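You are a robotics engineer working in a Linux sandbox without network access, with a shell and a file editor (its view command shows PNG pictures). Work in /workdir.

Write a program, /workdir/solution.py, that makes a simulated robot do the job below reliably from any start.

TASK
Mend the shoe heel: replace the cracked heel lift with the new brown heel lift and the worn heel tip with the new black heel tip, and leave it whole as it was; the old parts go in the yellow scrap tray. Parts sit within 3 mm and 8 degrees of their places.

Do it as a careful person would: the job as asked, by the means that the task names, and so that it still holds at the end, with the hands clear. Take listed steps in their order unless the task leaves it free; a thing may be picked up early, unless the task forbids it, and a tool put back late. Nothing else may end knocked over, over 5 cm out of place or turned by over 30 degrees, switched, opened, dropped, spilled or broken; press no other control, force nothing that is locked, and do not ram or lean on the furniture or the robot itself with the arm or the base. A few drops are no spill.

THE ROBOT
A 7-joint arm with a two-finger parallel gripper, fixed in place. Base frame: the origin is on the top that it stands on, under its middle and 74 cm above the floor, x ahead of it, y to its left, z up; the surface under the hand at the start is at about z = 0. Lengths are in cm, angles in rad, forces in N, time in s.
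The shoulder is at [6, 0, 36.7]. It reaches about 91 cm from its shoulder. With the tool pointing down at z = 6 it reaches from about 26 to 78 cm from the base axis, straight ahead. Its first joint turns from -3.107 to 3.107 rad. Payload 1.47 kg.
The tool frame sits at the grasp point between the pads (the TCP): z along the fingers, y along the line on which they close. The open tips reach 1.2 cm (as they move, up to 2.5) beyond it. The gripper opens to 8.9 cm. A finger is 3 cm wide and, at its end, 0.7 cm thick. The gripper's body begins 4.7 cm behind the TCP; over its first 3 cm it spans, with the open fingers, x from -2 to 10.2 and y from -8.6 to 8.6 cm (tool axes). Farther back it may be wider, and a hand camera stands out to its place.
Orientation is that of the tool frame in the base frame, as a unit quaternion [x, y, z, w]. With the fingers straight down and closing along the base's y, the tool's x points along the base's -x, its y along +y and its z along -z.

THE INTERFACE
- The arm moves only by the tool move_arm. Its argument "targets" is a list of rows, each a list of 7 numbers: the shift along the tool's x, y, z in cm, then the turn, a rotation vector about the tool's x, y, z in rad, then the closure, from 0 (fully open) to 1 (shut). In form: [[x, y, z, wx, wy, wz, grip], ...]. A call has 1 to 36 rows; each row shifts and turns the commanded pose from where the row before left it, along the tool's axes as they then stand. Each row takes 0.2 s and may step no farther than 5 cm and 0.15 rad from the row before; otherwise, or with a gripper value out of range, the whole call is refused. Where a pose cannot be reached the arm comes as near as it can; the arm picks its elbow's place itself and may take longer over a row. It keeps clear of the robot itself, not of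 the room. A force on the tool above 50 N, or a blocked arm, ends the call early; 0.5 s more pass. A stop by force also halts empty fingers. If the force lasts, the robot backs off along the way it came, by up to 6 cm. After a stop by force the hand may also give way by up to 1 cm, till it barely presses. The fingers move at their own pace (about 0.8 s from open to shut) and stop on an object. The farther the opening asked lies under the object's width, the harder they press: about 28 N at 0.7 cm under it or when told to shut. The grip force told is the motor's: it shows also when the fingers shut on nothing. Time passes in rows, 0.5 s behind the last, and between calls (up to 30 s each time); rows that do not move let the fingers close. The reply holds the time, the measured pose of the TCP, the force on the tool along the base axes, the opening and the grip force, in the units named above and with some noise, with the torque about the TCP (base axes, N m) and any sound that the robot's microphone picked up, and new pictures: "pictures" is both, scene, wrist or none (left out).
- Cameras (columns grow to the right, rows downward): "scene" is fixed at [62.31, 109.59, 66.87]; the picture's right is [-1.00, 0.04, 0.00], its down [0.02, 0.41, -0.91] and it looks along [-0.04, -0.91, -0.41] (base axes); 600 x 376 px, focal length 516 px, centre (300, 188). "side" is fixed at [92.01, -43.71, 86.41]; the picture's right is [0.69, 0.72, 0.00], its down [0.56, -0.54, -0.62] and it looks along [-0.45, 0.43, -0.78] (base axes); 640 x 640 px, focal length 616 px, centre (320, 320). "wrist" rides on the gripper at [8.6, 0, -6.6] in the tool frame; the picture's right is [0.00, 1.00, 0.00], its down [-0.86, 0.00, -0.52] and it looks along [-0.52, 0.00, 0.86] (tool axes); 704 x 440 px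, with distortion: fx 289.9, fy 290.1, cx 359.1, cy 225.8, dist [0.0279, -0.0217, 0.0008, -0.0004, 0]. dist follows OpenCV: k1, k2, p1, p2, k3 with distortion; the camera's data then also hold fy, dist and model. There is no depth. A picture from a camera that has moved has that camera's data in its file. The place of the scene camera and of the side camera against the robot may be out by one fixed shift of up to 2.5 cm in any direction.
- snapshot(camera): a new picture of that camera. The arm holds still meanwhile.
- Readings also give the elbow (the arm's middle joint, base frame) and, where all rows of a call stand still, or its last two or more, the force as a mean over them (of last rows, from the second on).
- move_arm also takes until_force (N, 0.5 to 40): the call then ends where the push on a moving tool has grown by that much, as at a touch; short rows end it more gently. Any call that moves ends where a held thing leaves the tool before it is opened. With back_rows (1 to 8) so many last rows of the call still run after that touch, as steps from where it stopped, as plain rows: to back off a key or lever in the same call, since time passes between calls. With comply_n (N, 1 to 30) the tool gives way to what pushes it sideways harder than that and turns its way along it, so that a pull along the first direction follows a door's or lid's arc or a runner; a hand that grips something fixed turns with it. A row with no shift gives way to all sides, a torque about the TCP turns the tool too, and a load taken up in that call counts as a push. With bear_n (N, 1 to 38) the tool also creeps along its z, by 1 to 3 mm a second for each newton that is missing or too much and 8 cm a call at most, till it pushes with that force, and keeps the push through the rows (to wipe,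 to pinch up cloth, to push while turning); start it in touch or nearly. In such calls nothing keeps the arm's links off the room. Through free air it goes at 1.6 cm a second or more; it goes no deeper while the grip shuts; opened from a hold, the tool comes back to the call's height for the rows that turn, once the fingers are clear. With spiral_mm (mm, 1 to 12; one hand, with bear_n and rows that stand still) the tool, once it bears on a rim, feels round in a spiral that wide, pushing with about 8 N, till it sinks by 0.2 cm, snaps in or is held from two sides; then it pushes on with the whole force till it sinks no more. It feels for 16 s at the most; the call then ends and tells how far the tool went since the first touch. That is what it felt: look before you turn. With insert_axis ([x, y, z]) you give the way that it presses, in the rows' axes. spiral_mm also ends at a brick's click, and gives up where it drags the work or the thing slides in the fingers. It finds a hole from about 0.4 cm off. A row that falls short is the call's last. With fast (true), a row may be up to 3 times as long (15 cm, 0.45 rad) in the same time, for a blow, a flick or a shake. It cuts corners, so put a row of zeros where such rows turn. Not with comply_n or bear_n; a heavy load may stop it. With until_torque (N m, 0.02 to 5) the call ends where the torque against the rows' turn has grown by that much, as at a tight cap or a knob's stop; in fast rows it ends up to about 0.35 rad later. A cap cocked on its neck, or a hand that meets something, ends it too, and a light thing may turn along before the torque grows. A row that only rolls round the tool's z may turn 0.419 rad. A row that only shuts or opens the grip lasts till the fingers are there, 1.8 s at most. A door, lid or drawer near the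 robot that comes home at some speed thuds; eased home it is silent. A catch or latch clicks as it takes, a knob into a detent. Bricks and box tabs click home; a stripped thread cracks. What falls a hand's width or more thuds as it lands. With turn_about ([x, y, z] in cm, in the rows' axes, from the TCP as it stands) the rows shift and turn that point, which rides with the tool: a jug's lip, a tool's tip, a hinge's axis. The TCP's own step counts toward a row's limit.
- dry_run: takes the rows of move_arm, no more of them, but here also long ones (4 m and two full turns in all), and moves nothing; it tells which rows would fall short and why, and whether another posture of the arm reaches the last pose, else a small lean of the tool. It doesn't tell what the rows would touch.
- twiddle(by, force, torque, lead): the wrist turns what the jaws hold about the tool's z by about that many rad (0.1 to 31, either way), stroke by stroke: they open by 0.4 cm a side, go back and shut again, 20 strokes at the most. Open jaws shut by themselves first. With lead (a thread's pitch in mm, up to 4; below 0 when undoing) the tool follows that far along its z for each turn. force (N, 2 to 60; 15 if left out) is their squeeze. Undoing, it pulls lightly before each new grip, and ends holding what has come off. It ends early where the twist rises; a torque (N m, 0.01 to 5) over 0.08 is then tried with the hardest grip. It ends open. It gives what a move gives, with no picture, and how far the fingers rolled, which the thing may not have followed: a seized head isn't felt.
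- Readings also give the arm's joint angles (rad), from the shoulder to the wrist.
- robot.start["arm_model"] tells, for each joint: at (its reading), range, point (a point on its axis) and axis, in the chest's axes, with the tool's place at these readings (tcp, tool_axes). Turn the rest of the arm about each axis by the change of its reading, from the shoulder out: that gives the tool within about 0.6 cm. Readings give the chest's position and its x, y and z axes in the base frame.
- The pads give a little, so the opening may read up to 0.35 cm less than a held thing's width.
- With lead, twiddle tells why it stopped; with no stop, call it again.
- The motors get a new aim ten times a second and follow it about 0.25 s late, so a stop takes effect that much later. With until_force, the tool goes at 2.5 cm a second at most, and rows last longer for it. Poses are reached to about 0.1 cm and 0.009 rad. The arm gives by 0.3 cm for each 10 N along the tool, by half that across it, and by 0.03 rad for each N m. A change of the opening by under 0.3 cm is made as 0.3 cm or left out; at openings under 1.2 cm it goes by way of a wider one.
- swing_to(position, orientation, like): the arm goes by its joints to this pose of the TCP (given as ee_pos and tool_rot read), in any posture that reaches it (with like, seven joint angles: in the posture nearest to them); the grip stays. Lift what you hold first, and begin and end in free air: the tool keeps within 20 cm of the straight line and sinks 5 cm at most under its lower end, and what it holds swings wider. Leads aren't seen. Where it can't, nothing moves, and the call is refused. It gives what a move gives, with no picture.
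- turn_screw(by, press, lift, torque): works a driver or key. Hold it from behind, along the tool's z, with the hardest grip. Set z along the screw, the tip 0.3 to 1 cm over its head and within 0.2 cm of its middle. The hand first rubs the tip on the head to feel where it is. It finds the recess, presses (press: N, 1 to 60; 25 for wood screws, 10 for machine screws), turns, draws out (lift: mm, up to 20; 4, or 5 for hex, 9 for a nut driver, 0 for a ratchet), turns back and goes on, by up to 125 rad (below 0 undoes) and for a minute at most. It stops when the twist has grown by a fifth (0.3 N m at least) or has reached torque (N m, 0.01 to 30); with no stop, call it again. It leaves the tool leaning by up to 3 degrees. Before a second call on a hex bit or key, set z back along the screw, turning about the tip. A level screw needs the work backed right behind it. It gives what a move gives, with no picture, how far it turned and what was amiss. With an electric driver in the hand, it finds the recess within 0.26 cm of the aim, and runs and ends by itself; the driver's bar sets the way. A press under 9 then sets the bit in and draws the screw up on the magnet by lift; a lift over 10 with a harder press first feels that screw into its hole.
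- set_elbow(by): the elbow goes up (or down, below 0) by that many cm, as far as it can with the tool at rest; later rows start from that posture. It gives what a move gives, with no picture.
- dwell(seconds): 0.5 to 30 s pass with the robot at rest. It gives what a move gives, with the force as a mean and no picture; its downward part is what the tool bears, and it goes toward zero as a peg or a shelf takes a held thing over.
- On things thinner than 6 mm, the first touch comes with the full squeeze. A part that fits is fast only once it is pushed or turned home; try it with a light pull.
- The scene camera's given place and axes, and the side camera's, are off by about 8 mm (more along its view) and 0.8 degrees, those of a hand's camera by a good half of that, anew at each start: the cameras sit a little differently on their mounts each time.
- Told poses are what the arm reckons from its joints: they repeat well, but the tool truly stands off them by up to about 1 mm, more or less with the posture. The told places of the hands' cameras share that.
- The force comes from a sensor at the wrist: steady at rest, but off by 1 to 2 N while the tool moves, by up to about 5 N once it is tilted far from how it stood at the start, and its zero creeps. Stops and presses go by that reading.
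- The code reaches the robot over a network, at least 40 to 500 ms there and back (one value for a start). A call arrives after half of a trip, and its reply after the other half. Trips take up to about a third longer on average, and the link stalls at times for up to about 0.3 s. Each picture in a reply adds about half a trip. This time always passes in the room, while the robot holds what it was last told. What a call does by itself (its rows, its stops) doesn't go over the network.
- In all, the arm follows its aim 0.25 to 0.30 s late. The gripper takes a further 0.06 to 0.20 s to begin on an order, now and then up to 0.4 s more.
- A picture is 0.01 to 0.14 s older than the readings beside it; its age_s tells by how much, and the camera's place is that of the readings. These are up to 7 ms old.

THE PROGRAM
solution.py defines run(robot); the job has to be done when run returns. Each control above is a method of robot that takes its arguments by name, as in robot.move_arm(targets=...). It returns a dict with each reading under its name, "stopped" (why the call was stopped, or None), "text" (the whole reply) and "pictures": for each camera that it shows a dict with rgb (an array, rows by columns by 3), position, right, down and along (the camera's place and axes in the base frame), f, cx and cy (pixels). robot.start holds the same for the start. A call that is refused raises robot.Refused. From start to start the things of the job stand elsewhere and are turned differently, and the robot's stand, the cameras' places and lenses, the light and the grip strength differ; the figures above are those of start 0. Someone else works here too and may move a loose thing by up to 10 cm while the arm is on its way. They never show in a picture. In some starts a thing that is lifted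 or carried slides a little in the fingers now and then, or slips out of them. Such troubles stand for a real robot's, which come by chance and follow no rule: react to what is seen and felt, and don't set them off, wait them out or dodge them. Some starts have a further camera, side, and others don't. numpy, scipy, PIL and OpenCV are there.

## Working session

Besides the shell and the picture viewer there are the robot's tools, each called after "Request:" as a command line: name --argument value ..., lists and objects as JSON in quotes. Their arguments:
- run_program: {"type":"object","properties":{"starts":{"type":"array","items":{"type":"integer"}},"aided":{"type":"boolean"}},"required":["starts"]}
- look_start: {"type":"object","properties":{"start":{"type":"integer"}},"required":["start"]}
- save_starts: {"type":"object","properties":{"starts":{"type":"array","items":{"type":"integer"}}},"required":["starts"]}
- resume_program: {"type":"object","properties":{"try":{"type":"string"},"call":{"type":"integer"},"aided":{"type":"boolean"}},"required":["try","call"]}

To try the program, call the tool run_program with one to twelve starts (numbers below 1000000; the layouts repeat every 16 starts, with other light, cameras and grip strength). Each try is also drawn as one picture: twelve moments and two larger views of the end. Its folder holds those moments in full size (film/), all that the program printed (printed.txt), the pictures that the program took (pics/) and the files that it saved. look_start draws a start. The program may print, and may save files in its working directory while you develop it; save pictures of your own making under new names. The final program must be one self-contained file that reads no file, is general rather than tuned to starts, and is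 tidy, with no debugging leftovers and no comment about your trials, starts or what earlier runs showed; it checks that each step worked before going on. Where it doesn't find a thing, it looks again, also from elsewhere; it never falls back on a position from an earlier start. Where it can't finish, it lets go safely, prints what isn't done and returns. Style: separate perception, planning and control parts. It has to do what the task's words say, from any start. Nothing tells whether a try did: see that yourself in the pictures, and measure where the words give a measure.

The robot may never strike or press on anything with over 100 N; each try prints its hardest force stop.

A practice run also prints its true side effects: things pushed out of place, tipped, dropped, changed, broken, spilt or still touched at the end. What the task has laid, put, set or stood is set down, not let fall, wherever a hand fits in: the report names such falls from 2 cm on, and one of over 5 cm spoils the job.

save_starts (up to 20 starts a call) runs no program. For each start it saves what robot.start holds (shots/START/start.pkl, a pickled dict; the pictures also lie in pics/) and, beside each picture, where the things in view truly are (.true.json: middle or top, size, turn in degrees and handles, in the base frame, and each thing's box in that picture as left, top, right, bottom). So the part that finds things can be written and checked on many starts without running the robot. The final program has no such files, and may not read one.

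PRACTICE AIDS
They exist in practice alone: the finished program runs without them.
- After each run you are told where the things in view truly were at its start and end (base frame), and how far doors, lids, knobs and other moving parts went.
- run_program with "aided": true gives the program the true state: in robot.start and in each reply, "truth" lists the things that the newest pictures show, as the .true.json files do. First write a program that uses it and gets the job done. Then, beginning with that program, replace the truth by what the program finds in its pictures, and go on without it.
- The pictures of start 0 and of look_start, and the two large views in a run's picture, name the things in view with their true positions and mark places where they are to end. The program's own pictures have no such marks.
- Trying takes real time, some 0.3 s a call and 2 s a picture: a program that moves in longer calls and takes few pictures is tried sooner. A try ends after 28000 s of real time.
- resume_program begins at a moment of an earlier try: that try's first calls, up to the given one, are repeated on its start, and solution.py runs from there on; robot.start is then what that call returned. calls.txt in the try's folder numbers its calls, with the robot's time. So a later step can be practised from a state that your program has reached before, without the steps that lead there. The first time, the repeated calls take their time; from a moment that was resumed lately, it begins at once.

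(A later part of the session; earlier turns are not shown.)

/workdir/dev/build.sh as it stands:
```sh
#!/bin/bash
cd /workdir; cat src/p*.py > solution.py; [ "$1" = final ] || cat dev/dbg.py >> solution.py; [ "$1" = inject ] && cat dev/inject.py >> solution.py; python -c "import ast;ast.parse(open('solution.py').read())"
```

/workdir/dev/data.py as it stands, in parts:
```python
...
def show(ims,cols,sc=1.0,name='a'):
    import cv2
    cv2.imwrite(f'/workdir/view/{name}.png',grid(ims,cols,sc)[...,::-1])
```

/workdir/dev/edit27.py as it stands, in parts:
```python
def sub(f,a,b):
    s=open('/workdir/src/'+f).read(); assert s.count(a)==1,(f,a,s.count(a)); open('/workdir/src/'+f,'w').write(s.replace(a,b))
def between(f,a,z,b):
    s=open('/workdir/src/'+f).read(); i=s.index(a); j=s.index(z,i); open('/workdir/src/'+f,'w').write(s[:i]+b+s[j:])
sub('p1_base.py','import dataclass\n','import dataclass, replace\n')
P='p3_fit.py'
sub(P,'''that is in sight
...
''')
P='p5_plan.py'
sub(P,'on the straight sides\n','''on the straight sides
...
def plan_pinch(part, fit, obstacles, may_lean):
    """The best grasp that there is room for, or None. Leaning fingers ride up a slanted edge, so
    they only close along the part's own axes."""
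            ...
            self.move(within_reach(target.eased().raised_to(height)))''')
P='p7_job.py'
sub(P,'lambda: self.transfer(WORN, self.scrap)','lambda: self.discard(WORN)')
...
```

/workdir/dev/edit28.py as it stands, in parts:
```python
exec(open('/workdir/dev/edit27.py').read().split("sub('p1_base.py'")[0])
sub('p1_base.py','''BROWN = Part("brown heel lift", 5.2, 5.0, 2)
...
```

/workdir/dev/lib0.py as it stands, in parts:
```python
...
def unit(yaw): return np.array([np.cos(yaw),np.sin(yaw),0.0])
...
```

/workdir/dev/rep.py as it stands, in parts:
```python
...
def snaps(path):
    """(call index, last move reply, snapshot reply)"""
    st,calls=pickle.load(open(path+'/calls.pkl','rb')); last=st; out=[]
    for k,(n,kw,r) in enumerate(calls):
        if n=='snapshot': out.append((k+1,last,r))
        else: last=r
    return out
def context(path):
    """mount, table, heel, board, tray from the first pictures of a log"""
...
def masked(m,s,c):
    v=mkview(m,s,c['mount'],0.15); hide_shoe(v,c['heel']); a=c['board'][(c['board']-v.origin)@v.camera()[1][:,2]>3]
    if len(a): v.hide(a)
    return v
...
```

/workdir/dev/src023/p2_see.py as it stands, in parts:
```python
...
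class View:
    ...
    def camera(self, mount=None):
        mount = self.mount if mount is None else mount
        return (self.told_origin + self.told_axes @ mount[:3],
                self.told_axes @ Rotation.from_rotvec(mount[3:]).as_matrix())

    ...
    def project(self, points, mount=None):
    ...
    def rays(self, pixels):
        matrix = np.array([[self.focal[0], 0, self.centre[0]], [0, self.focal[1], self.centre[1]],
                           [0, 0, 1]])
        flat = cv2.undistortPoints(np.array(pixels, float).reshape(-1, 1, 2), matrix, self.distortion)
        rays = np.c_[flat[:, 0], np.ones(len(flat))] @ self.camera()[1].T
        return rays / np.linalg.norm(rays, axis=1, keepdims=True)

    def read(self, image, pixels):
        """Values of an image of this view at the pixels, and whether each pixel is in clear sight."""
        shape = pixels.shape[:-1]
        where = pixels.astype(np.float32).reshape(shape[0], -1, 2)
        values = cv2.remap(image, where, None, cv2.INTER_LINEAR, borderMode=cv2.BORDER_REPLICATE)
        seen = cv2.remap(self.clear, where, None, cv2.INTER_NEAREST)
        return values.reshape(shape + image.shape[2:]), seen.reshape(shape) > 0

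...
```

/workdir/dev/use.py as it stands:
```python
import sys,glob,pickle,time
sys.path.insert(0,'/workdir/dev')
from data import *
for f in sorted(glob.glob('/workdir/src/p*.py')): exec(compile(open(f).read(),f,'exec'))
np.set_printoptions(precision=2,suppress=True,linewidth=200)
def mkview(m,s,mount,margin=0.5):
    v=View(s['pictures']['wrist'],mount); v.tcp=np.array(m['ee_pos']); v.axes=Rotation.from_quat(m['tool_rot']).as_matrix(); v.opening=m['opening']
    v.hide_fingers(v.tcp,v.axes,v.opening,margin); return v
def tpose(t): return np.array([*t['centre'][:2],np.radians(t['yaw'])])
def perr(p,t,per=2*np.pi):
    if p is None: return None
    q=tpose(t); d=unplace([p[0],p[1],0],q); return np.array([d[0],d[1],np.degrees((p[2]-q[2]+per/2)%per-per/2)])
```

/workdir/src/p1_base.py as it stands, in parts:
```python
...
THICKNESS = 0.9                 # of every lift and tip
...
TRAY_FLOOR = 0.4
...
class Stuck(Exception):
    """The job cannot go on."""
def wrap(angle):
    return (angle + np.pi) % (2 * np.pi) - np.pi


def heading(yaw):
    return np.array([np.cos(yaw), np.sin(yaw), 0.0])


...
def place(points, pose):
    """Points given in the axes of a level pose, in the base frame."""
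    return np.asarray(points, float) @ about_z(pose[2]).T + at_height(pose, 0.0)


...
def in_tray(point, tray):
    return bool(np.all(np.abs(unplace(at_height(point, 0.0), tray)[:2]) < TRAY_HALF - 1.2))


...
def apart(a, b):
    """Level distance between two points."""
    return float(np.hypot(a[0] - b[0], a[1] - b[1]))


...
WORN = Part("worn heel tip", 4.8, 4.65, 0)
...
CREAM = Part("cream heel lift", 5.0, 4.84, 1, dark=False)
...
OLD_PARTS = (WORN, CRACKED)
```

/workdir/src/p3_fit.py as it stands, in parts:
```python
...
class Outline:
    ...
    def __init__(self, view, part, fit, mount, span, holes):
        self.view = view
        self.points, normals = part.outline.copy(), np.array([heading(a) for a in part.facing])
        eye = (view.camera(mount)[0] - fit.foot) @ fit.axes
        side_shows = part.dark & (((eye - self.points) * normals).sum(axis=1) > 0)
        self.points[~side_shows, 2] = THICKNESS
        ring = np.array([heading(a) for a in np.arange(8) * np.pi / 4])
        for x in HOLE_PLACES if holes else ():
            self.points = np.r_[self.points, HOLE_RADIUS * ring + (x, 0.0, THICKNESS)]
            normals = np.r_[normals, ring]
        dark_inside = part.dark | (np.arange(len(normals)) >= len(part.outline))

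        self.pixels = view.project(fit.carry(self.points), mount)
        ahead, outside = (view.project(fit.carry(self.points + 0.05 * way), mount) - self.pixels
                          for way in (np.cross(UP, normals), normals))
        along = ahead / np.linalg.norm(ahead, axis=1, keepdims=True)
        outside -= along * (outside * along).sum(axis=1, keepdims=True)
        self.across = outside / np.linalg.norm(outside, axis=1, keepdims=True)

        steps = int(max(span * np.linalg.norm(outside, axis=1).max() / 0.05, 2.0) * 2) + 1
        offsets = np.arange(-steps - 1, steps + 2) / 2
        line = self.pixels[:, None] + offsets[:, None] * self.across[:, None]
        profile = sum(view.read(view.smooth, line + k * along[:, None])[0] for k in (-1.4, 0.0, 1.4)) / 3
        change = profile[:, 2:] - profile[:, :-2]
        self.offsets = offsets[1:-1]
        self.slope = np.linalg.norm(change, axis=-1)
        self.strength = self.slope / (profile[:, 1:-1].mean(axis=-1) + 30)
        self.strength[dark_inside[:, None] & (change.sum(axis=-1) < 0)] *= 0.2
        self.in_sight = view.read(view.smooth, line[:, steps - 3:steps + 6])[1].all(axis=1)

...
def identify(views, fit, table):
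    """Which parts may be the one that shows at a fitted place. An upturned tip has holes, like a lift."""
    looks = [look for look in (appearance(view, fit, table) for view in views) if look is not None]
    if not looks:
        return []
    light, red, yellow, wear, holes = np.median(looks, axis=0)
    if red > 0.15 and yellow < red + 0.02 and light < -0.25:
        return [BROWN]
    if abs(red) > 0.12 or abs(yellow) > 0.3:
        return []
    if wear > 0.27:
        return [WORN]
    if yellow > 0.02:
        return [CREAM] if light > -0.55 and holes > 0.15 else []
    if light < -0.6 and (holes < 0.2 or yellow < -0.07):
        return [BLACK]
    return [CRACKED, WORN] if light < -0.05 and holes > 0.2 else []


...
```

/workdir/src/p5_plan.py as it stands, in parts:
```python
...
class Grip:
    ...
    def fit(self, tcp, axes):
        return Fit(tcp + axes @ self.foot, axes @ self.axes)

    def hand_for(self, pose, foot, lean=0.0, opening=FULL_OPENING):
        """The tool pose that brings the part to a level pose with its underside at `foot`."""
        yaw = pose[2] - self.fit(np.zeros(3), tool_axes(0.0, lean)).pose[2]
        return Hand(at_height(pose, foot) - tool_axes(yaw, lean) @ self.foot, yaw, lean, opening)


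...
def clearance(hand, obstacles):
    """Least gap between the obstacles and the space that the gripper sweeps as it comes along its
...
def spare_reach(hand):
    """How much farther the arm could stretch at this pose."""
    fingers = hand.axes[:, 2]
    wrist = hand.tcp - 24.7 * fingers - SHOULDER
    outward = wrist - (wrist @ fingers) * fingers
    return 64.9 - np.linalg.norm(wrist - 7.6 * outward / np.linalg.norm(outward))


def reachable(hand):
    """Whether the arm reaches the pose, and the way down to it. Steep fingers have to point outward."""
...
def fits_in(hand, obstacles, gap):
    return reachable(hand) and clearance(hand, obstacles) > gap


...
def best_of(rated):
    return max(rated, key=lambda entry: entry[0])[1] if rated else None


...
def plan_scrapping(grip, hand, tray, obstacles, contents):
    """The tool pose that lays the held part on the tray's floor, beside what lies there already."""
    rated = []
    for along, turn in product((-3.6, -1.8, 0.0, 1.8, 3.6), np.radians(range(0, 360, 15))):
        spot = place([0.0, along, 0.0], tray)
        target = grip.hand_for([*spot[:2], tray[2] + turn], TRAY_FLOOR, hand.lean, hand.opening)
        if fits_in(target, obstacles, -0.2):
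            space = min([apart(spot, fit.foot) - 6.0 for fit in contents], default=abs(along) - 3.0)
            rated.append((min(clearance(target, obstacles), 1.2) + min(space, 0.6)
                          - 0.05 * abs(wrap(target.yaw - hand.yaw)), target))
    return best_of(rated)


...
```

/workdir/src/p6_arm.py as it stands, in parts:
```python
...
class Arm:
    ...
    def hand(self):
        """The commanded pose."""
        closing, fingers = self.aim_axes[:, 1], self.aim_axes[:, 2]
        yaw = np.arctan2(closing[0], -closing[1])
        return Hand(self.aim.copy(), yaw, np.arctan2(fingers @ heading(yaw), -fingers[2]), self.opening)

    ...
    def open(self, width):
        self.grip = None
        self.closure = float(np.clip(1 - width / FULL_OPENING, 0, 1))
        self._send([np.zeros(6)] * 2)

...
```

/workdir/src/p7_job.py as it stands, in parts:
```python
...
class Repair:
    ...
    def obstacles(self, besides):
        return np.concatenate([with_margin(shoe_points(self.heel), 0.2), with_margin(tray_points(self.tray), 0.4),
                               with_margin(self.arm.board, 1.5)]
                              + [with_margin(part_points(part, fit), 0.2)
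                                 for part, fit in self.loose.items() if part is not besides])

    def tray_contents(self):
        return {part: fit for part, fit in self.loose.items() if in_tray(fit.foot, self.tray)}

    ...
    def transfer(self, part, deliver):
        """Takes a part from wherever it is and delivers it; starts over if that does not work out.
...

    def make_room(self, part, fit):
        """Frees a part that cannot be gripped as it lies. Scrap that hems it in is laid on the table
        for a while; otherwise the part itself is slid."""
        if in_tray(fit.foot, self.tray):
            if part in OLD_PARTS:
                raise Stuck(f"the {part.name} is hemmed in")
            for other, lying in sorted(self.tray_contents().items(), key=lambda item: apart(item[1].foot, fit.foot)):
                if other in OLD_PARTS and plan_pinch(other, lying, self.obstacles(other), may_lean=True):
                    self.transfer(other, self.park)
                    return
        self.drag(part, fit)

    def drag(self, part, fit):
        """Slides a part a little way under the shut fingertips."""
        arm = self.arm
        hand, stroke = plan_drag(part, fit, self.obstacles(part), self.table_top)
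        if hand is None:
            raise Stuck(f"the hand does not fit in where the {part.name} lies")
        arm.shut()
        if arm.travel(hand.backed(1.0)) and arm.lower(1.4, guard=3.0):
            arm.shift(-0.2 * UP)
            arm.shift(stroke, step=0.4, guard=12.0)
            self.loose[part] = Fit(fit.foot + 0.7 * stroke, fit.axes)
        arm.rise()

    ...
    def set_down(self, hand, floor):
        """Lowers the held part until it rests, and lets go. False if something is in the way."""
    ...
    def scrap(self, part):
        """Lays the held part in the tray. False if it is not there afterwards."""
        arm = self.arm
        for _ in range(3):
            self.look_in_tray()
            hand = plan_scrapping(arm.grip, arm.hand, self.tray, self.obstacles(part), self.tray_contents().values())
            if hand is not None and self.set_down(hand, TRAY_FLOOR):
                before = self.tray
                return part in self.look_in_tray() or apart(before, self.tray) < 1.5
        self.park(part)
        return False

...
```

View /workdir/view/a.png

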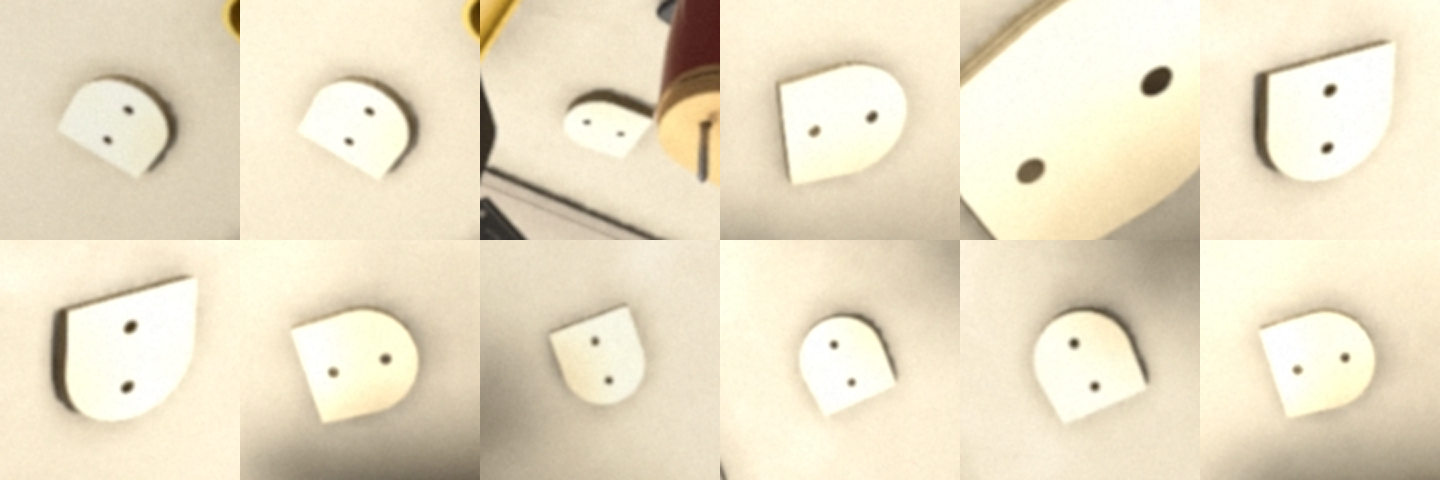

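```bash
cd /workdir && head -20 dev/edit27.py && cat > dev/edit29.py <<'E'
exec(open('/workdir/dev/edit27.py').read().split("sub('p1_base.py'")[0])
sub('p3_fit.py','''    """Which parts may be the one that shows at a fitted place. An upturned tip has holes, like a lift."""''',
'''    """Which parts may be the one that shows at a fitted place. An upturned tip has holes, like a lift,
    and bright light burns out the tint of the cream lift."""''')
sub('p3_fit.py','''    if abs(red) > 0.12 or abs(yellow) > 0.3:
''','''    if light > -0.05 and holes > 0.2 and red < 0.12 and yellow < 0.3:
        return [CREAM]
    if abs(red) > 0.12 or abs(yellow) > 0.3:
''')
sub('p3_fit.py','''        along = ahead / np.linalg.norm(ahead, axis=1, keepdims=True)
        outside -= along * (outside * along).sum(axis=1, keepdims=True)
        self.across = outside / np.linalg.norm(outside, axis=1, keepdims=True)
''','''        along = unit(ahead)
        outside -= along * (outside * along).sum(axis=1, keepdims=True)
        self.across = unit(outside)
''')
sub('p2_see.py','''        rays = np.c_[flat[:, 0], np.ones(len(flat))] @ self.camera()[1].T
        return rays / np.linalg.norm(rays, axis=1, keepdims=True)
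''','''        return unit(np.c_[flat[:, 0], np.ones(len(flat))] @ self.camera()[1].T)
''')
sub('p1_base.py','''def heading(yaw):''','''def unit(vectors):
    return vectors / np.maximum(np.linalg.norm(vectors, axis=-1, keepdims=True), 1e-9)


def heading(yaw):''')
sub('p5_plan.py','''    return 64.9 - np.linalg.norm(wrist - 7.6 * outward / np.linalg.norm(outward))''','''    return 64.9 - np.linalg.norm(wrist - 7.6 * unit(outward))''')
sub('p5_plan.py','''    for along, turn in product((-3.6, -1.8, 0.0, 1.8, 3.6), np.radians(range(0, 360, 15))):
        spot = place([0.0, along, 0.0], tray)
        target = grip.hand_for([*spot[:2], tray[2] + turn], TRAY_FLOOR, hand.lean, hand.opening)
        if fits_in(target, obstacles, -0.2):
            space = min([apart(spot, fit.foot) - 6.0 for fit in contents], default=abs(along) - 3.0)
            rated.append((min(clearance(target, obstacles), 1.2) + min(space, 0.6)
                          - 0.05 * abs(wrap(target.yaw - hand.yaw)), target))
    return best_of(rated)
''','''    for across, along in product((0.0, -2.4, 2.4), (-4.8, -3.6, -1.8, 0.0, 1.8, 3.6, 4.8)):
        spot = place([across, along, 0.0], tray)
        space = min([apart(spot, fit.foot) - 6.0 for fit in contents], default=abs(along) - 3.0)
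        merit = min(space, 0.6) + min(space + 0.6, 0.0) - 0.2 * (abs(across) + max(abs(along) - 3.6, 0.0))
        for turn in np.radians(range(0, 360, 15)):
            target = grip.hand_for([*spot[:2], tray[2] + turn], TRAY_FLOOR, hand.lean, hand.opening)
            gap = clearance(target, obstacles) if reachable(target) else -1.0
            if gap > -0.2:
                rated.append((merit + min(gap, 1.2) - 0.05 * abs(wrap(target.yaw - hand.yaw)), target))
    return best_of(rated)
''')
sub('p7_job.py','''        """Lays the held part in the tray. False if it is not there afterwards."""
        arm = self.arm
        for _ in range(3):
''','''        """Lays the held part in the tray, on other scrap if the floor is taken. False if it is not there
        afterwards."""
        arm = self.arm
        for floor in (TRAY_FLOOR, TRAY_FLOOR, TRAY_FLOOR + THICKNESS):
''')
sub('p7_job.py','self.set_down(hand, TRAY_FLOOR):','self.set_down(hand, floor):')
sub('p7_job.py','''                    self.transfer(other, self.park)
                    return
''','''                    with suppress(Stuck):
                        return self.transfer(other, self.park)
''')
E
python dev/edit29.py && grep -v find_near runs/028_start427/notes.txt | tail -42 | cut -c1-190
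```

```text
def sub(f,a,b):
    s=open('/workdir/src/'+f).read(); assert s.count(a)==1,(f,a,s.count(a)); open('/workdir/src/'+f,'w').write(s.replace(a,b))
def between(f,a,z,b):
    s=open('/workdir/src/'+f).read(); i=s.index(a); j=s.index(z,i); open('/workdir/src/'+f,'w').write(s[:i]+b+s[j:])
sub('p1_base.py','import dataclass\n','import dataclass, replace\n')
P='p3_fit.py'
sub(P,'''that is in sight

    @property''','''that is in sight
    propped: bool = False       # it rests on another part or on a rim

    @property''')
sub(P,'height=0.0, pitch=0.0, turn=0.2):','height=0.0, roll=0.0, pitch=0.0, turn=0.2):')
sub(P,'height, 0.0, pitch, turn]','height, roll, pitch, turn]')
between(P,'def identify(','def find_parts(','''def shows_holes(view, fit, table):
    look = appearance(view, fit, table)
    return look is not None and look[-1] > 0.24


def identify(views, fit, table):
[185 t436]      plan_pinch -> Hand([50.22  6.12  2.9 ] -2 0)
[185 t436]      pinch  worn Fit([50.22  6.    0.4 ] -11.6 s0.77 v1.00) Hand([50.22  6.12  2.9 ] -2 0)
[189 t449]      pinch -> False
[189 t449]      locate  worn
[193 t458]       find_parts -> {cream:Fit([46.11  6.74  0.4 ] 161.3 s0.58 v1.00), black:Fit([44.33 17.07  0.  ] 27.2 s1.00 v0.89), cracked:Fit([45.15  0.18  0.4 ] 25.4 s1.00 v1.00)}
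[196 t467]       find_parts -> {black:Fit([44.29 17.04  0.  ] 27.2 s1.00 v1.00), cream:Fit([45.79  6.92  0.4 ] 164.7 s0.75 v1.00), cracked:Fit([45.12  0.15  0.4 ] 25.6 s1.00 v1.00), worn:Fit
[199 t476]       find_parts -> {cream:Fit([46.14  6.79  0.4 ] 161.2 s0.51 v1.00), cracked:Fit([45.16  0.19  0.4 ] 25.5 s0.99 v1.00)}
[199 t476]       sees_propped  worn [50.42  5.32  0.4 ] 1.50
[206 t492]        find_propped -> None
[206 t492]       sees_propped -> False
[206 t492]      locate -> Fit([50.42  5.32  0.4 ] -15.0 s0.64 v1.00)
[206 t492]      plan_pinch -> Hand([50.42  5.32  2.92] -15 0)
[206 t492]      pinch  worn Fit([50.42  5.32  0.4 ] -15.0 s0.64 v1.00) Hand([50.42  5.32  2.92] -15 0)
[211 t506]      pinch -> False
[211 t506]      locate  worn
[215 t515]       find_parts -> {cream:Fit([46.11  6.73  0.4 ] 161.3 s0.54 v1.00), cracked:Fit([45.16  0.17  0.4 ] 25.6 s1.00 v1.00)}
[218 t525]       find_parts -> {black:Fit([44.28 17.05  0.  ] 27.1 s1.00 v1.00), cream:Fit([45.76  6.95  0.4 ] 165.3 s0.81 v1.00), cracked:Fit([45.11  0.17  0.4 ] 25.6 s1.00 v1.00), worn:Fit
[221 t534]       find_parts -> {cream:Fit([46.11  6.74  0.4 ] 161.2 s0.51 v1.00), cracked:Fit([45.16  0.18  0.4 ] 25.5 s1.00 v1.00)}
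[221 t534]       sees_propped  worn [50.4   5.35  0.4 ] 1.50
[228 t549]        find_propped -> None
[228 t549]       sees_propped -> False
[228 t549]      locate -> Fit([50.4   5.35  0.4 ] -14.9 s0.61 v1.00)
[228 t549]      plan_pinch -> Hand([50.4   5.35  2.92] -15 0)
[228 t549]      pinch  worn Fit([50.4   5.35  0.4 ] -14.9 s0.61 v1.00) Hand([50.4   5.35  2.92] -15 0)
[232 t561]      pinch -> False
[232 t561]      locate  worn
[236 t571]       find_parts -> {cream:Fit([46.13  6.75  0.4 ] 161.5 s0.58 v1.00), cracked:Fit([45.16  0.18  0.4 ] 25.4 s1.00 v1.00)}
[239 t580]       find_parts -> {black:Fit([44.3  17.01  0.  ] 27.1 s1.00 v1.00), cream:Fit([45.78  6.9   0.4 ] 165.3 s0.79 v1.00), cracked:Fit([45.13  0.13  0.4 ] 25.6 s1.00 v1.00), worn:Fit
[242 t589]       find_parts -> {cream:Fit([46.14  6.78  0.4 ] 161.4 s0.54 v1.00), cracked:Fit([45.18  0.19  0.4 ] 25.5 s1.00 v1.00)}
[242 t589]       sees_propped  worn [50.42  5.32  0.4 ] 1.50
[249 t604]        find_propped -> None
[249 t604]       sees_propped -> False
[249 t604]      locate -> Fit([50.42  5.32  0.4 ] -14.6 s0.70 v1.00)
[249 t604]      plan_pinch -> Hand([50.42  5.32  2.92] -15 0)
[249 t604]      make_room  worn Fit([50.42  5.32  0.4 ] -14.6 s0.70 v1.00)
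[249 t604]      make_room raised Stuck('the worn heel tip is hemmed in')
[249 t604]     pick_up raised Stuck('the worn heel tip is hemmed in')
[249 t604]    transfer raised Stuck('the worn heel tip is hemmed in')
[249 t604]   make_room raised Stuck('the worn heel tip is hemmed in')
[249 t604]  pick_up raised Stuck('the worn heel tip is hemmed in')
[249 t604] transfer raised Stuck('the worn heel tip is hemmed in')
[249 t604] withdraw 
```

```bash
cd /workdir && cat runs/028_start427/printed.txt; sed -n '/Dropped/,$p' runs/028_start427/notes.txt | tail -n +1 | cut -c1-230 | awk 'NR>60' | head -60; cd dev; python - <<'E'
from rep import *
path='/workdir/runs/028_start427'; c=context(path); ims=[]
for k,m,s in snaps(path):
    if k in (189,193,196,199,202,204,206,211) or 180<k<190:
        v=masked(m,s,c); p=v.project(np.array([48,6,0.8])).astype(int)
        im=cv2.copyMakeBorder(v.rgb,120,120,120,120,0)[p[1]:p[1]+240,p[0]:p[0]+240]; ims.append(im)
        print(k,[(t['name'][:5],t['centre'],t['tilt']) for t in s['truth'] if t['name'] in (CREAM.name,WORN.name)])
show(ims[:8],4,1.5,'a')
E
```

```text
DROP t303 tray -> ([46.0, 6.7, 1.5], 16)
The cream heel lift slipped out of the fingers.
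Stopped: the worn heel tip is hemmed in. Not done: put the cream heel lift back; fit the black heel tip and press it home; check the heel and the tray.
calls 250 time 607.0
[185 t436]       sees_propped -> False
[185 t436]      locate -> Fit([50.22  6.    0.4 ] -11.6 s0.77 v1.00)
[185 t436]      plan_pinch -> Hand([50.22  6.12  2.9 ] -2 0)
[185 t436]      pinch  worn Fit([50.22  6.    0.4 ] -11.6 s0.77 v1.00) Hand([50.22  6.12  2.9 ] -2 0)
[189 t449]       find_near -> Fit([50.13  5.89  0.4 ] -4.4 s0.57 v1.00) worn exp Fit([50.22  6.    0.4 ] -11.6 s0.77 v1.00) truth [50.3, 5.8, 0.9] 30.0 0
[189 t449]      pinch -> False
[189 t449]      locate  worn
[193 t458]       find_parts -> {cream:Fit([46.11  6.74  0.4 ] 161.3 s0.58 v1.00), black:Fit([44.33 17.07  0.  ] 27.2 s1.00 v0.89), cracked:Fit([45.15  0.18  0.4 ] 25.4 s1.00 v1.00)}
[196 t467]       find_parts -> {black:Fit([44.29 17.04  0.  ] 27.2 s1.00 v1.00), cream:Fit([45.79  6.92  0.4 ] 164.7 s0.75 v1.00), cracked:Fit([45.12  0.15  0.4 ] 25.6 s1.00 v1.00), worn:Fit([50.42  5.32  0.4 ] -15.0 s0.64 v1.00)}
[199 t476]       find_parts -> {cream:Fit([46.14  6.79  0.4 ] 161.2 s0.51 v1.00), cracked:Fit([45.16  0.19  0.4 ] 25.5 s0.99 v1.00)}
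[199 t476]       sees_propped  worn [50.42  5.32  0.4 ] 1.50
[206 t492]         find_near -> Fit([50.66  5.85  0.9 ] -17.4 s0.54 v1.00) worn exp Fit([50.72  5.47  0.9 ] -15.0 s0.00 v0.00) truth [50.3, 5.8, 0.9] 30.0 0
[206 t492]         find_near -> Fit([50.8   4.93  0.9 ] -18.4 s0.43 v1.00) worn exp Fit([50.72  5.47  0.9 ] -15.0 s0.00 v0.00) truth [50.3, 5.8, 0.9] 30.0 0
[206 t492]         find_near -> Fit([50.4   5.15  0.9 ] -14.9 s0.59 v1.00) worn exp Fit([50.72  5.47  0.9 ] -15.0 s0.00 v0.00) truth [50.3, 5.8, 0.9] 30.0 0
[206 t492]        find_propped -> None
[206 t492]       sees_propped -> False
[206 t492]      locate -> Fit([50.42  5.32  0.4 ] -15.0 s0.64 v1.00)
[206 t492]      plan_pinch -> Hand([50.42  5.32  2.92] -15 0)
[206 t492]      pinch  worn Fit([50.42  5.32  0.4 ] -15.0 s0.64 v1.00) Hand([50.42  5.32  2.92] -15 0)
[210 t504]       find_near -> Fit([50.13  5.93  0.4 ] -4.8 s0.61 v1.00) worn exp Fit([50.42  5.32  0.4 ] -15.0 s0.64 v1.00) truth [50.3, 5.8, 0.9] 30.0 0
[211 t506]      pinch -> False
[211 t506]      locate  worn
[215 t515]       find_parts -> {cream:Fit([46.11  6.73  0.4 ] 161.3 s0.54 v1.00), cracked:Fit([45.16  0.17  0.4 ] 25.6 s1.00 v1.00)}
[218 t525]       find_parts -> {black:Fit([44.28 17.05  0.  ] 27.1 s1.00 v1.00), cream:Fit([45.76  6.95  0.4 ] 165.3 s0.81 v1.00), cracked:Fit([45.11  0.17  0.4 ] 25.6 s1.00 v1.00), worn:Fit([50.4   5.35  0.4 ] -14.9 s0.61 v1.00)}
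[221 t534]       find_parts -> {cream:Fit([46.11  6.74  0.4 ] 161.2 s0.51 v1.00), cracked:Fit([45.16  0.18  0.4 ] 25.5 s1.00 v1.00)}
[221 t534]       sees_propped  worn [50.4   5.35  0.4 ] 1.50
[228 t549]         find_near -> Fit([50.62  5.95  0.9 ] -16.3 s0.61 v1.00) worn exp Fit([50.55  5.5   0.9 ] -15.0 s0.00 v0.00) truth [50.3, 5.8, 0.9] 30.0 0
[228 t549]         find_near -> Fit([50.93  5.32  0.9 ] -18.1 s0.46 v1.00) worn exp Fit([50.55  5.5   0.9 ] -15.0 s0.00 v0.00) truth [50.3, 5.8, 0.9] 30.0 0
[228 t549]         find_near -> Fit([50.39  5.14  0.9 ] -15.1 s0.59 v1.00) worn exp Fit([50.55  5.5   0.9 ] -15.0 s0.00 v0.00) truth [50.3, 5.8, 0.9] 30.0 0
[228 t549]        find_propped -> None
[228 t549]       sees_propped -> False
[228 t549]      locate -> Fit([50.4   5.35  0.4 ] -14.9 s0.61 v1.00)
[228 t549]      plan_pinch -> Hand([50.4   5.35  2.92] -15 0)
[228 t549]      pinch  worn Fit([50.4   5.35  0.4 ] -14.9 s0.61 v1.00) Hand([50.4   5.35  2.92] -15 0)
[232 t561]       find_near -> Fit([50.16  5.9   0.4 ] -2.1 s0.52 v1.00) worn exp Fit([50.4   5.35  0.4 ] -14.9 s0.61 v1.00) truth [50.3, 5.8, 0.9] 30.0 0
[232 t561]      pinch -> False
[232 t561]      locate  worn
[236 t571]       find_parts -> {cream:Fit([46.13  6.75  0.4 ] 161.5 s0.58 v1.00), cracked:Fit([45.16  0.18  0.4 ] 25.4 s1.00 v1.00)}
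[239 t580]       find_parts -> {black:Fit([44.3  17.01  0.  ] 27.1 s1.00 v1.00), cream:Fit([45.78  6.9   0.4 ] 165.3 s0.79 v1.00), cracked:Fit([45.13  0.13  0.4 ] 25.6 s1.00 v1.00), worn:Fit([50.42  5.32  0.4 ] -14.6 s0.70 v1.00)}
[242 t589]       find_parts -> {cream:Fit([46.14  6.78  0.4 ] 161.4 s0.54 v1.00), cracked:Fit([45.18  0.19  0.4 ] 25.5 s1.00 v1.00)}
[242 t589]       sees_propped  worn [50.42  5.32  0.4 ] 1.50
[249 t604]         find_near -> Fit([50.65  5.91  0.9 ] -17.0 s0.54 v1.00) worn exp Fit([50.72  5.47  0.9 ] -15.0 s0.00 v0.00) truth [50.3, 5.8, 0.9] 30.0 0
[249 t604]         find_near -> Fit([50.8   4.92  0.9 ] -18.3 s0.43 v1.00) worn exp Fit([50.72  5.47  0.9 ] -15.0 s0.00 v0.00) truth [50.3, 5.8, 0.9] 30.0 0
[249 t604]         find_near -> Fit([50.4   5.18  0.9 ] -15.2 s0.70 v1.00) worn exp Fit([50.72  5.47  0.9 ] -15.0 s0.00 v0.00) truth [50.3, 5.8, 0.9] 30.0 0
[249 t604]        find_propped -> None
[249 t604]       sees_propped -> False
[249 t604]      locate -> Fit([50.42  5.32  0.4 ] -14.6 s0.70 v1.00)
[249 t604]      plan_pinch -> Hand([50.42  5.32  2.92] -15 0)
[249 t604]      make_room  worn Fit([50.42  5.32  0.4 ] -14.6 s0.70 v1.00)
[249 t604]      make_room raised Stuck('the worn heel tip is hemmed in')
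[249 t604]     pick_up raised Stuck('the worn heel tip is hemmed in')
[249 t604]    transfer raised Stuck('the worn heel tip is hemmed in')
[249 t604]   make_room raised Stuck('the worn heel tip is hemmed in')
[249 t604]  pick_up raised Stuck('the worn heel tip is hemmed in')
[249 t604] transfer raised Stuck('the worn heel tip is hemmed in')
[249 t604] withdraw 
182 [('cream', [46.0, 6.7, 1.5], 16), ('worn ', [50.3, 5.8, 0.9], 0)]
185 [('cream', [46.0, 6.7, 1.5], 16), ('worn ', [50.3, 5.8, 0.9], 0)]
189 [('cream', [46.0, 6.7, 1.5], 16), ('worn ', [50.3, 5.8, 0.9], 0)]
193 [('cream', [46.0, 6.7, 1.5], 16), ('worn ', [50.3, 5.8, 0.9], 0)]
196 [('cream', [46.0, 6.7, 1.5], 16), ('worn ', [50.3, 5.8, 0.9], 0)]
199 [('cream', [46.0, 6.7, 1.5], 16), ('worn ', [50.3, 5.8, 0.9], 0)]
206 [('cream', [46.0, 6.7, 1.5], 16), ('worn ', [50.3, 5.8, 0.9], 0)]
```

View /workdir/view/a.png

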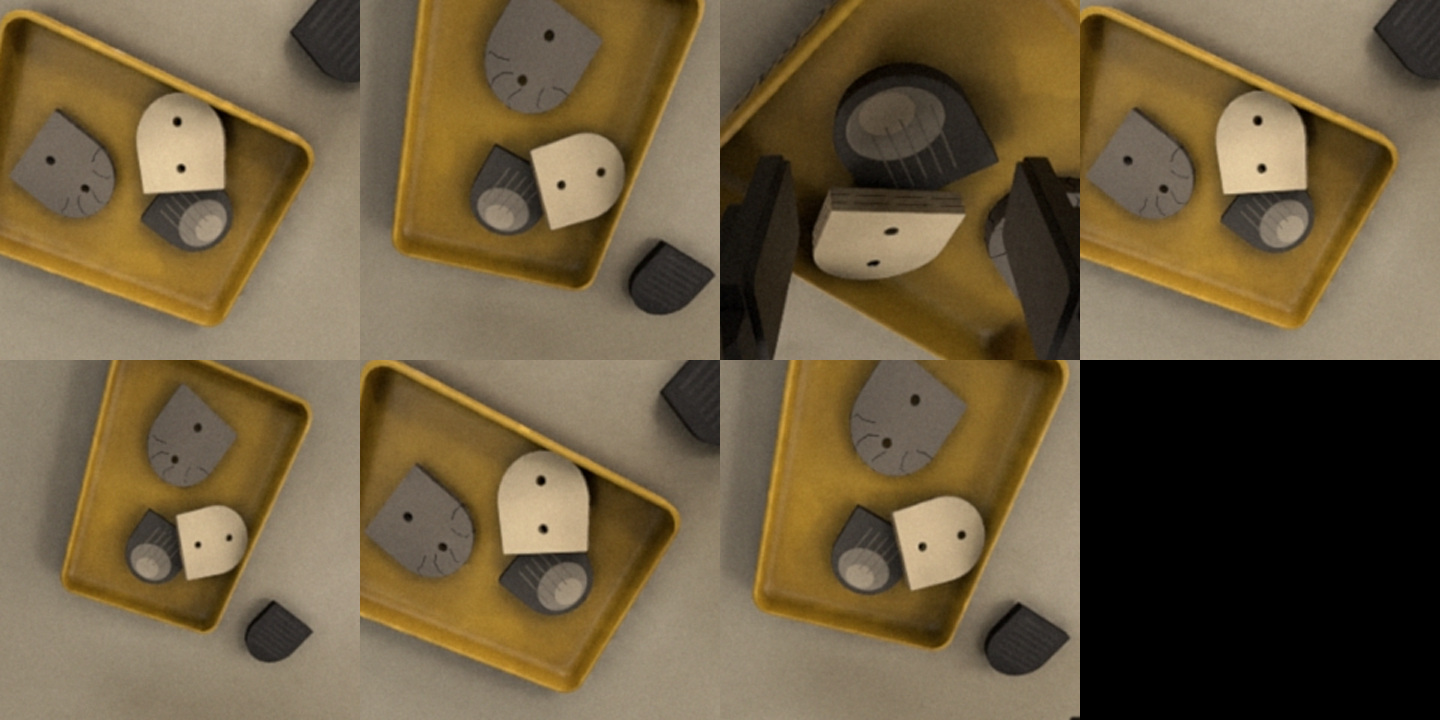

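```bash
cd /workdir && cat > dev/edit30.py <<'E'
exec(open('/workdir/dev/edit27.py').read().split("sub('p1_base.py'")[0])
between('p7_job.py','    def make_room(','    def drag(','''    def make_room(self, part, fit):
        """Frees a part that cannot be gripped as it lies. Scrap that hems it in is laid on the table
        for a while, the nearest first and what it rests on last; otherwise the part itself is slid."""
        if in_tray(fit.foot, self.tray):
            if part in OLD_PARTS:
                raise Stuck(f"the {part.name} is hemmed in")
            gaps = {other: apart(lying.foot, fit.foot) for other, lying in self.tray_contents().items()
                    if other in OLD_PARTS and plan_pinch(other, lying, self.obstacles(other), may_lean=True)}
            for other in sorted(gaps, key=lambda other: (gaps[other] < part.width, gaps[other])):
                with suppress(Stuck):
                    return self.transfer(other, self.park)
        self.drag(part, fit)

''')
E
python dev/edit30.py && dev/build.sh inject && awk 'length>120' src/*.py
```

```text
(no output)
```

Request:
run_program --starts '[425,424,427,428,429,430,431,432]' --aided true

```text
start 425: the program ran to its end; ended at 1051 s after 385 calls; force stops 0; side effects: none; picture: runs/029_start425/film.png
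truly, at the start (base frame, cm): beige heel lift middle [57.2, -12.0, 10.1], turned 135.0 degrees; brown heel lift middle [57.1, -1.1, 0.5], turned 165.0 degrees; cream heel lift middle [57.2, -12.0, 11.9], turned 135.0 degrees; black heel tip middle [45.3, 10.8, 0.5], turned -1.0 degrees; cracked heel lift middle [57.2, -12.0, 11.0], turned 135.0 degrees; worn heel tip middle [57.2, -12.0, 12.8], turned 135.0 degrees; heel scrap top [41.2, -8.6, 0.4], turned 147.0 degrees; yellow scrap tray middle [41.2, -8.6, 1.3], turned 147.0 degrees
truly, at the end (base frame, cm): beige heel lift middle [57.2, -12.0, 10.1], turned 135.0 degrees; brown heel lift middle [57.1, -1.1, 0.5], turned 165.0 degrees; cream heel lift middle [57.2, -12.0, 11.9], turned 135.0 degrees; black heel tip middle [45.3, 10.8, 0.5], turned -1.0 degrees; cracked heel lift middle [57.2, -12.0, 11.0], turned 135.0 degrees; worn heel tip middle [54.3, -17.2, 1.1], turned -90.0 degrees; heel scrap top [41.2, -8.6, 0.4], turned 147.0 degrees; leaflet middle [35.6, -38.2, 13.3], turned 141.0 degrees; yellow scrap tray middle [41.2, -8.6, 1.3], turned 147.0 degrees
DROP t86 table -> ([54.4, -17.0, 1.2], 161)
The worn heel tip slipped out of the fingers.
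Stopped: the worn heel tip could not be gripped. Not done: put the worn heel tip in the tray; lay the cream heel lift aside; put the cracked heel lift in the tray; fit the brown heel lift; put the cream heel lift back; fit the black heel tip and press it home; check the heel and the tray.
calls 382 time 1050.8

start 424: the program ran to its end; ended at 807 s after 329 calls; force stops 0; side effects: none; picture: runs/029_start424/film.png
truly, at the start (base frame, cm): beige heel lift middle [42.0, -43.9, 10.1], turned 90.0 degrees; brown heel lift middle [48.7, -40.6, 0.5], turned -62.0 degrees; cream heel lift middle [42.0, -43.9, 11.9], turned 90.0 degrees; black heel tip middle [50.2, -29.1, 0.5], turned -48.0 degrees; cracked heel lift middle [42.0, -43.9, 11.0], turned 90.0 degrees; worn heel tip middle [42.0, -43.9, 12.8], turned 90.0 degrees; heel scrap top [29.1, -29.4, 0.4], turned 92.0 degrees; yellow scrap tray middle [29.1, -29.4, 1.3], turned 92.0 degrees
truly, at the end (base frame, cm): beige heel lift middle [42.1, -43.9, 10.1], turned 90.0 degrees; brown heel lift middle [42.0, -43.9, 11.0], turned 90.0 degrees; cream heel lift middle [26.1, -24.4, 2.8], turned -3.0 degrees; black heel tip middle [50.2, -29.1, 0.5], turned -48.0 degrees; cracked heel lift middle [45.3, -15.6, 0.5], turned 113.0 degrees; worn heel tip middle [27.7, -47.6, 0.5], turned -21.0 degrees; heel scrap top [28.5, -30.3, 0.4], turned 87.0 degrees; leaflet middle [0.5, -39.2, 13.3], turned 74.0 degrees; yellow scrap tray middle [28.5, -30.3, 1.3], turned 87.0 degrees
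DROP t336 tray -> ([26.3, -24.9, 2.1], 148)
The cream heel lift slipped out of the fingers.
The cracked heel lift slipped out of the fingers.
Stopped: the cream heel lift is not to be found. Not done: put the cream heel lift back; fit the black heel tip and press it home; check the heel and the tray.
calls 326 time 806.5

start 427: the program ran to its end; ended at 1099 s after 474 calls; force stops 0; side effects: none; picture: runs/029_start427/film.png
truly, at the start (base frame, cm): beige heel lift middle [67.8, -1.3, 10.1], turned 135.0 degrees; brown heel lift middle [66.5, 11.7, 0.5], turned 52.0 degrees; cream heel lift middle [67.8, -1.3, 11.9], turned 135.0 degrees; black heel tip middle [44.5, 17.0, 0.5], turned 27.0 degrees; cracked heel lift middle [67.8, -1.3, 11.0], turned 135.0 degrees; worn heel tip middle [67.8, -1.4, 12.8], turned 135.0 degrees; heel scrap top [47.6, 3.1, 0.4], turned 135.0 degrees; yellow scrap tray middle [47.6, 3.1, 1.3], turned 135.0 degrees
truly, at the end (base frame, cm): beige heel lift middle [67.8, -1.3, 10.1], turned 135.0 degrees; brown heel lift middle [67.8, -1.3, 11.0], turned 135.0 degrees; cream heel lift middle [67.9, -1.3, 11.9], turned 135.0 degrees; black heel tip middle [67.8, -1.4, 12.8], turned 135.0 degrees; cracked heel lift middle [50.3, 5.9, 0.9], turned 31.0 degrees; worn heel tip middle [45.2, 0.8, 0.9], turned 30.0 degrees; heel scrap top [47.5, 3.1, 0.4], turned 135.0 degrees; yellow scrap tray middle [47.5, 3.1, 1.3], turned 135.0 degrees; leaflet middle [55.1, -32.4, 13.3], turned 141.0 degrees
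DROP t74 table -> ([40.3, 33.4, 0.5], 180)
The worn heel tip slipped out of the fingers.
DROP t285 tray -> ([49.4, 9.1, 1.5], 14)
The brown heel lift slipped out of the fingers.
DROP t733 table -> ([45.5, 30.3, 0.5], 180)
The black heel tip slipped out of the fingers.
The heel is mended.
calls 465 time 1099.1

start 428: the program ran to its end; ended at 715 s after 333 calls; force stops 0; side effects: none; picture: runs/029_start428/film.png
truly, at the start (base frame, cm): beige heel lift middle [71.3, -4.9, 10.1], turned 135.0 degrees; brown heel lift middle [59.5, 17.5, 0.5], turned -77.0 degrees; cream heel lift middle [71.4, -4.9, 11.9], turned 135.0 degrees; black heel tip middle [63.6, -18.9, 0.5], turned 114.0 degrees; cracked heel lift middle [71.3, -4.9, 11.0], turned 135.0 degrees; worn heel tip middle [71.4, -4.9, 12.8], turned 135.0 degrees; heel scrap top [53.7, 0.8, 0.4], turned 147.0 degrees; leaflet middle [36.4, -23.0, 13.3], turned 124.0 degrees; yellow scrap tray middle [53.7, 0.8, 1.3], turned 147.0 degrees
truly, at the end (base frame, cm): beige heel lift middle [71.4, -4.9, 10.1], turned 135.0 degrees; brown heel lift middle [71.3, -4.9, 11.0], turned 134.0 degrees; cream heel lift middle [71.4, -4.8, 11.9], turned 135.0 degrees; black heel tip middle [71.4, -4.9, 12.8], turned 135.0 degrees; cracked heel lift middle [52.1, -2.3, 0.9], turned 42.0 degrees; worn heel tip middle [56.0, 3.8, 0.9], turned 27.0 degrees; heel scrap top [53.7, 0.8, 0.4], turned 147.0 degrees; yellow scrap tray middle [53.7, 0.8, 1.3], turned 147.0 degrees; leaflet middle [36.4, -23.0, 13.3], turned 124.0 degrees
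DROP t239 tray -> ([54.0, -0.8, 1.8], 0)
The brown heel lift slipped out of the fingers.
DROP t470 table -> ([34.7, 23.4, 0.5], 180)
The black heel tip slipped out of the fingers.
The black heel tip slipped out of the fingers.
The heel is mended.
calls 327 time 715.1

start 429: the program ran to its end; ended at 603 s after 282 calls; force stops 0; side effects: none; picture: runs/029_start429/film.png
truly, at the start (base frame, cm): beige heel lift middle [64.3, -4.9, 10.1], turned 135.0 degrees; brown heel lift middle [40.7, 7.1, 0.5], turned 109.0 degrees; cream heel lift middle [64.3, -4.9, 11.9], turned 135.0 degrees; black heel tip middle [60.5, 4.4, 0.5], turned 115.0 degrees; cracked heel lift middle [64.3, -4.9, 11.0], turned 135.0 degrees; worn heel tip middle [64.3, -4.9, 12.8], turned 135.0 degrees; heel scrap top [49.4, -7.2, 0.4], turned 119.0 degrees; leaflet middle [40.7, -36.0, 13.3], turned 151.0 degrees; yellow scrap tray middle [49.4, -7.2, 1.3], turned 119.0 degrees
truly, at the end (base frame, cm): beige heel lift middle [64.2, -4.9, 10.1], turned 138.0 degrees; brown heel lift middle [64.3, -4.9, 11.0], turned 134.0 degrees; cream heel lift middle [64.2, -4.9, 11.9], turned 135.0 degrees; black heel tip middle [64.3, -4.9, 12.8], turned 135.0 degrees; cracked heel lift middle [46.8, -8.7, 0.9], turned 11.0 degrees; worn heel tip middle [53.4, -5.5, 0.9], turned 12.0 degrees; heel scrap top [49.4, -7.2, 0.4], turned 119.0 degrees; yellow scrap tray middle [49.4, -7.2, 1.3], turned 119.0 degrees; leaflet middle [40.7, -36.0, 13.3], turned 151.0 degrees
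DROP t77 table -> ([61.9, -24.2, 0.5], 0)
The worn heel tip slipped out of the fingers.
DROP t318 tray -> ([46.1, -9.2, 1.8], 180)
The cream heel lift slipped out of the fingers.
DROP t510 table -> ([56.0, -17.9, 0.5], 0)
The black heel tip slipped out of the fingers.
The heel is mended.
calls 273 time 603.0

start 430: the program ran to its end; ended at 790 s after 371 calls; force stops 0; side effects: none; picture: runs/029_start430/film.png
truly, at the start (base frame, cm): beige heel lift middle [67.8, -1.3, 10.1], turned 135.0 degrees; brown heel lift middle [77.8, 3.5, 0.5], turned -120.0 degrees; cream heel lift middle [67.8, -1.3, 11.9], turned 135.0 degrees; black heel tip middle [45.5, 19.7, 0.5], turned 69.0 degrees; cracked heel lift middle [67.8, -1.3, 11.0], turned 135.0 degrees; worn heel tip middle [67.8, -1.4, 12.8], turned 135.0 degrees; heel scrap top [56.5, -0.8, 0.4], turned 172.0 degrees; leaflet middle [41.3, -23.3, 13.3], turned 123.0 degrees; yellow scrap tray middle [56.5, -0.8, 1.3], turned 172.0 degrees
truly, at the end (base frame, cm): beige heel lift middle [67.9, -1.3, 10.1], turned 135.0 degrees; brown heel lift middle [67.8, -1.4, 11.0], turned 135.0 degrees; cream heel lift middle [67.9, -1.3, 11.9], turned 135.0 degrees; black heel tip middle [67.8, -1.4, 12.8], turned 136.0 degrees; cracked heel lift middle [56.4, -4.5, 0.9], turned -55.0 degrees; worn heel tip middle [57.4, 2.6, 0.9], turned -84.0 degrees; heel scrap top [56.5, -0.8, 0.4], turned 172.0 degrees; yellow scrap tray middle [56.5, -0.8, 1.3], turned 172.0 degrees; leaflet middle [41.3, -23.3, 13.3], turned 123.0 degrees
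DROP t209 tray -> ([52.8, -5.7, 1.4], 13)
The brown heel lift slipped out of the fingers.
DROP t601 table -> ([66.3, -22.4, 0.5], 0)
The black heel tip slipped out of the fingers.
The heel is mended.
calls 365 time 790.1

start 431: the program ran to its end; ended at 678 s after 314 calls; force stops 0; side effects: none; picture: runs/029_start431/film.png
truly, at the start (base frame, cm): beige heel lift middle [58.9, 17.0, 10.1], turned 180.0 degrees; brown heel lift middle [71.8, 24.7, 0.5], turned 91.0 degrees; cream heel lift middle [58.9, 17.0, 11.9], turned 180.0 degrees; black heel tip middle [52.6, 25.1, 0.5], turned -6.0 degrees; cracked heel lift middle [58.9, 17.0, 11.0], turned 180.0 degrees; worn heel tip middle [58.9, 17.0, 12.8], turned 180.0 degrees; heel scrap top [42.8, 7.8, 0.4], turned 161.0 degrees; yellow scrap tray middle [42.8, 7.8, 1.3], turned 161.0 degrees
truly, at the end (base frame, cm): beige heel lift middle [58.9, 16.9, 10.1], turned 179.0 degrees; brown heel lift middle [59.0, 17.0, 11.0], turned 179.0 degrees; cream heel lift middle [59.0, 17.0, 11.9], turned 180.0 degrees; black heel tip middle [58.9, 17.0, 12.8], turned -180.0 degrees; cracked heel lift middle [42.0, 4.8, 0.9], turned 55.0 degrees; worn heel tip middle [45.1, 12.2, 0.9], turned 40.0 degrees; heel scrap top [42.8, 7.8, 0.4], turned 161.0 degrees; yellow scrap tray middle [42.8, 7.8, 1.3], turned 161.0 degrees; leaflet middle [67.7, -21.5, 13.3], turned -178.0 degrees
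DROP t250 tray -> ([43.6, 8.1, 1.8], 0)
The brown heel lift slipped out of the fingers.
DROP t473 table -> ([75.2, 4.0, 0.5], 180)
The black heel tip slipped out of the fingers.
The heel is mended.
calls 308 time 678.2

start 432: the program ran to its end; ended at 1228 s after 538 calls; force stops 0; side effects: none; picture: runs/029_start432/film.png
truly, at the start (base frame, cm): beige heel lift middle [57.2, -4.9, 10.1], turned 135.0 degrees; brown heel lift middle [57.0, 5.2, 0.5], turned -22.0 degrees; cream heel lift middle [57.2, -4.9, 11.9], turned 135.0 degrees; black heel tip middle [40.9, 20.0, 0.5], turned -127.0 degrees; cracked heel lift middle [57.2, -4.9, 11.0], turned 135.0 degrees; worn heel tip middle [57.2, -4.9, 12.8], turned 135.0 degrees; heel scrap top [41.5, -3.0, 0.4], turned 135.0 degrees; leaflet middle [31.4, -36.1, 13.3], turned 122.0 degrees; yellow scrap tray middle [41.5, -3.0, 1.3], turned 135.0 degrees
truly, at the end (base frame, cm): beige heel lift middle [57.2, -4.9, 10.1], turned 135.0 degrees; brown heel lift middle [57.2, -4.9, 11.0], turned 134.0 degrees; cream heel lift middle [57.3, -4.9, 11.9], turned 135.0 degrees; black heel tip middle [57.2, -4.9, 12.8], turned 136.0 degrees; cracked heel lift middle [40.4, -4.2, 0.9], turned 35.0 degrees; worn heel tip middle [45.0, 1.2, 0.9], turned 19.0 degrees; heel scrap top [42.3, -1.4, 0.4], turned 139.0 degrees; yellow scrap tray middle [42.3, -1.4, 1.3], turned 139.0 degrees; leaflet middle [31.3, -36.1, 13.3], turned 122.0 degrees
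DROP t315 tray -> ([48.3, -1.2, 2.6], 158)
The cream heel lift slipped out of the fingers.
DROP t595 table -> ([39.8, -28.7, 1.5], 151)
The black heel tip slipped out of the fingers.
The heel is mended.
calls 532 time 1227.9
```

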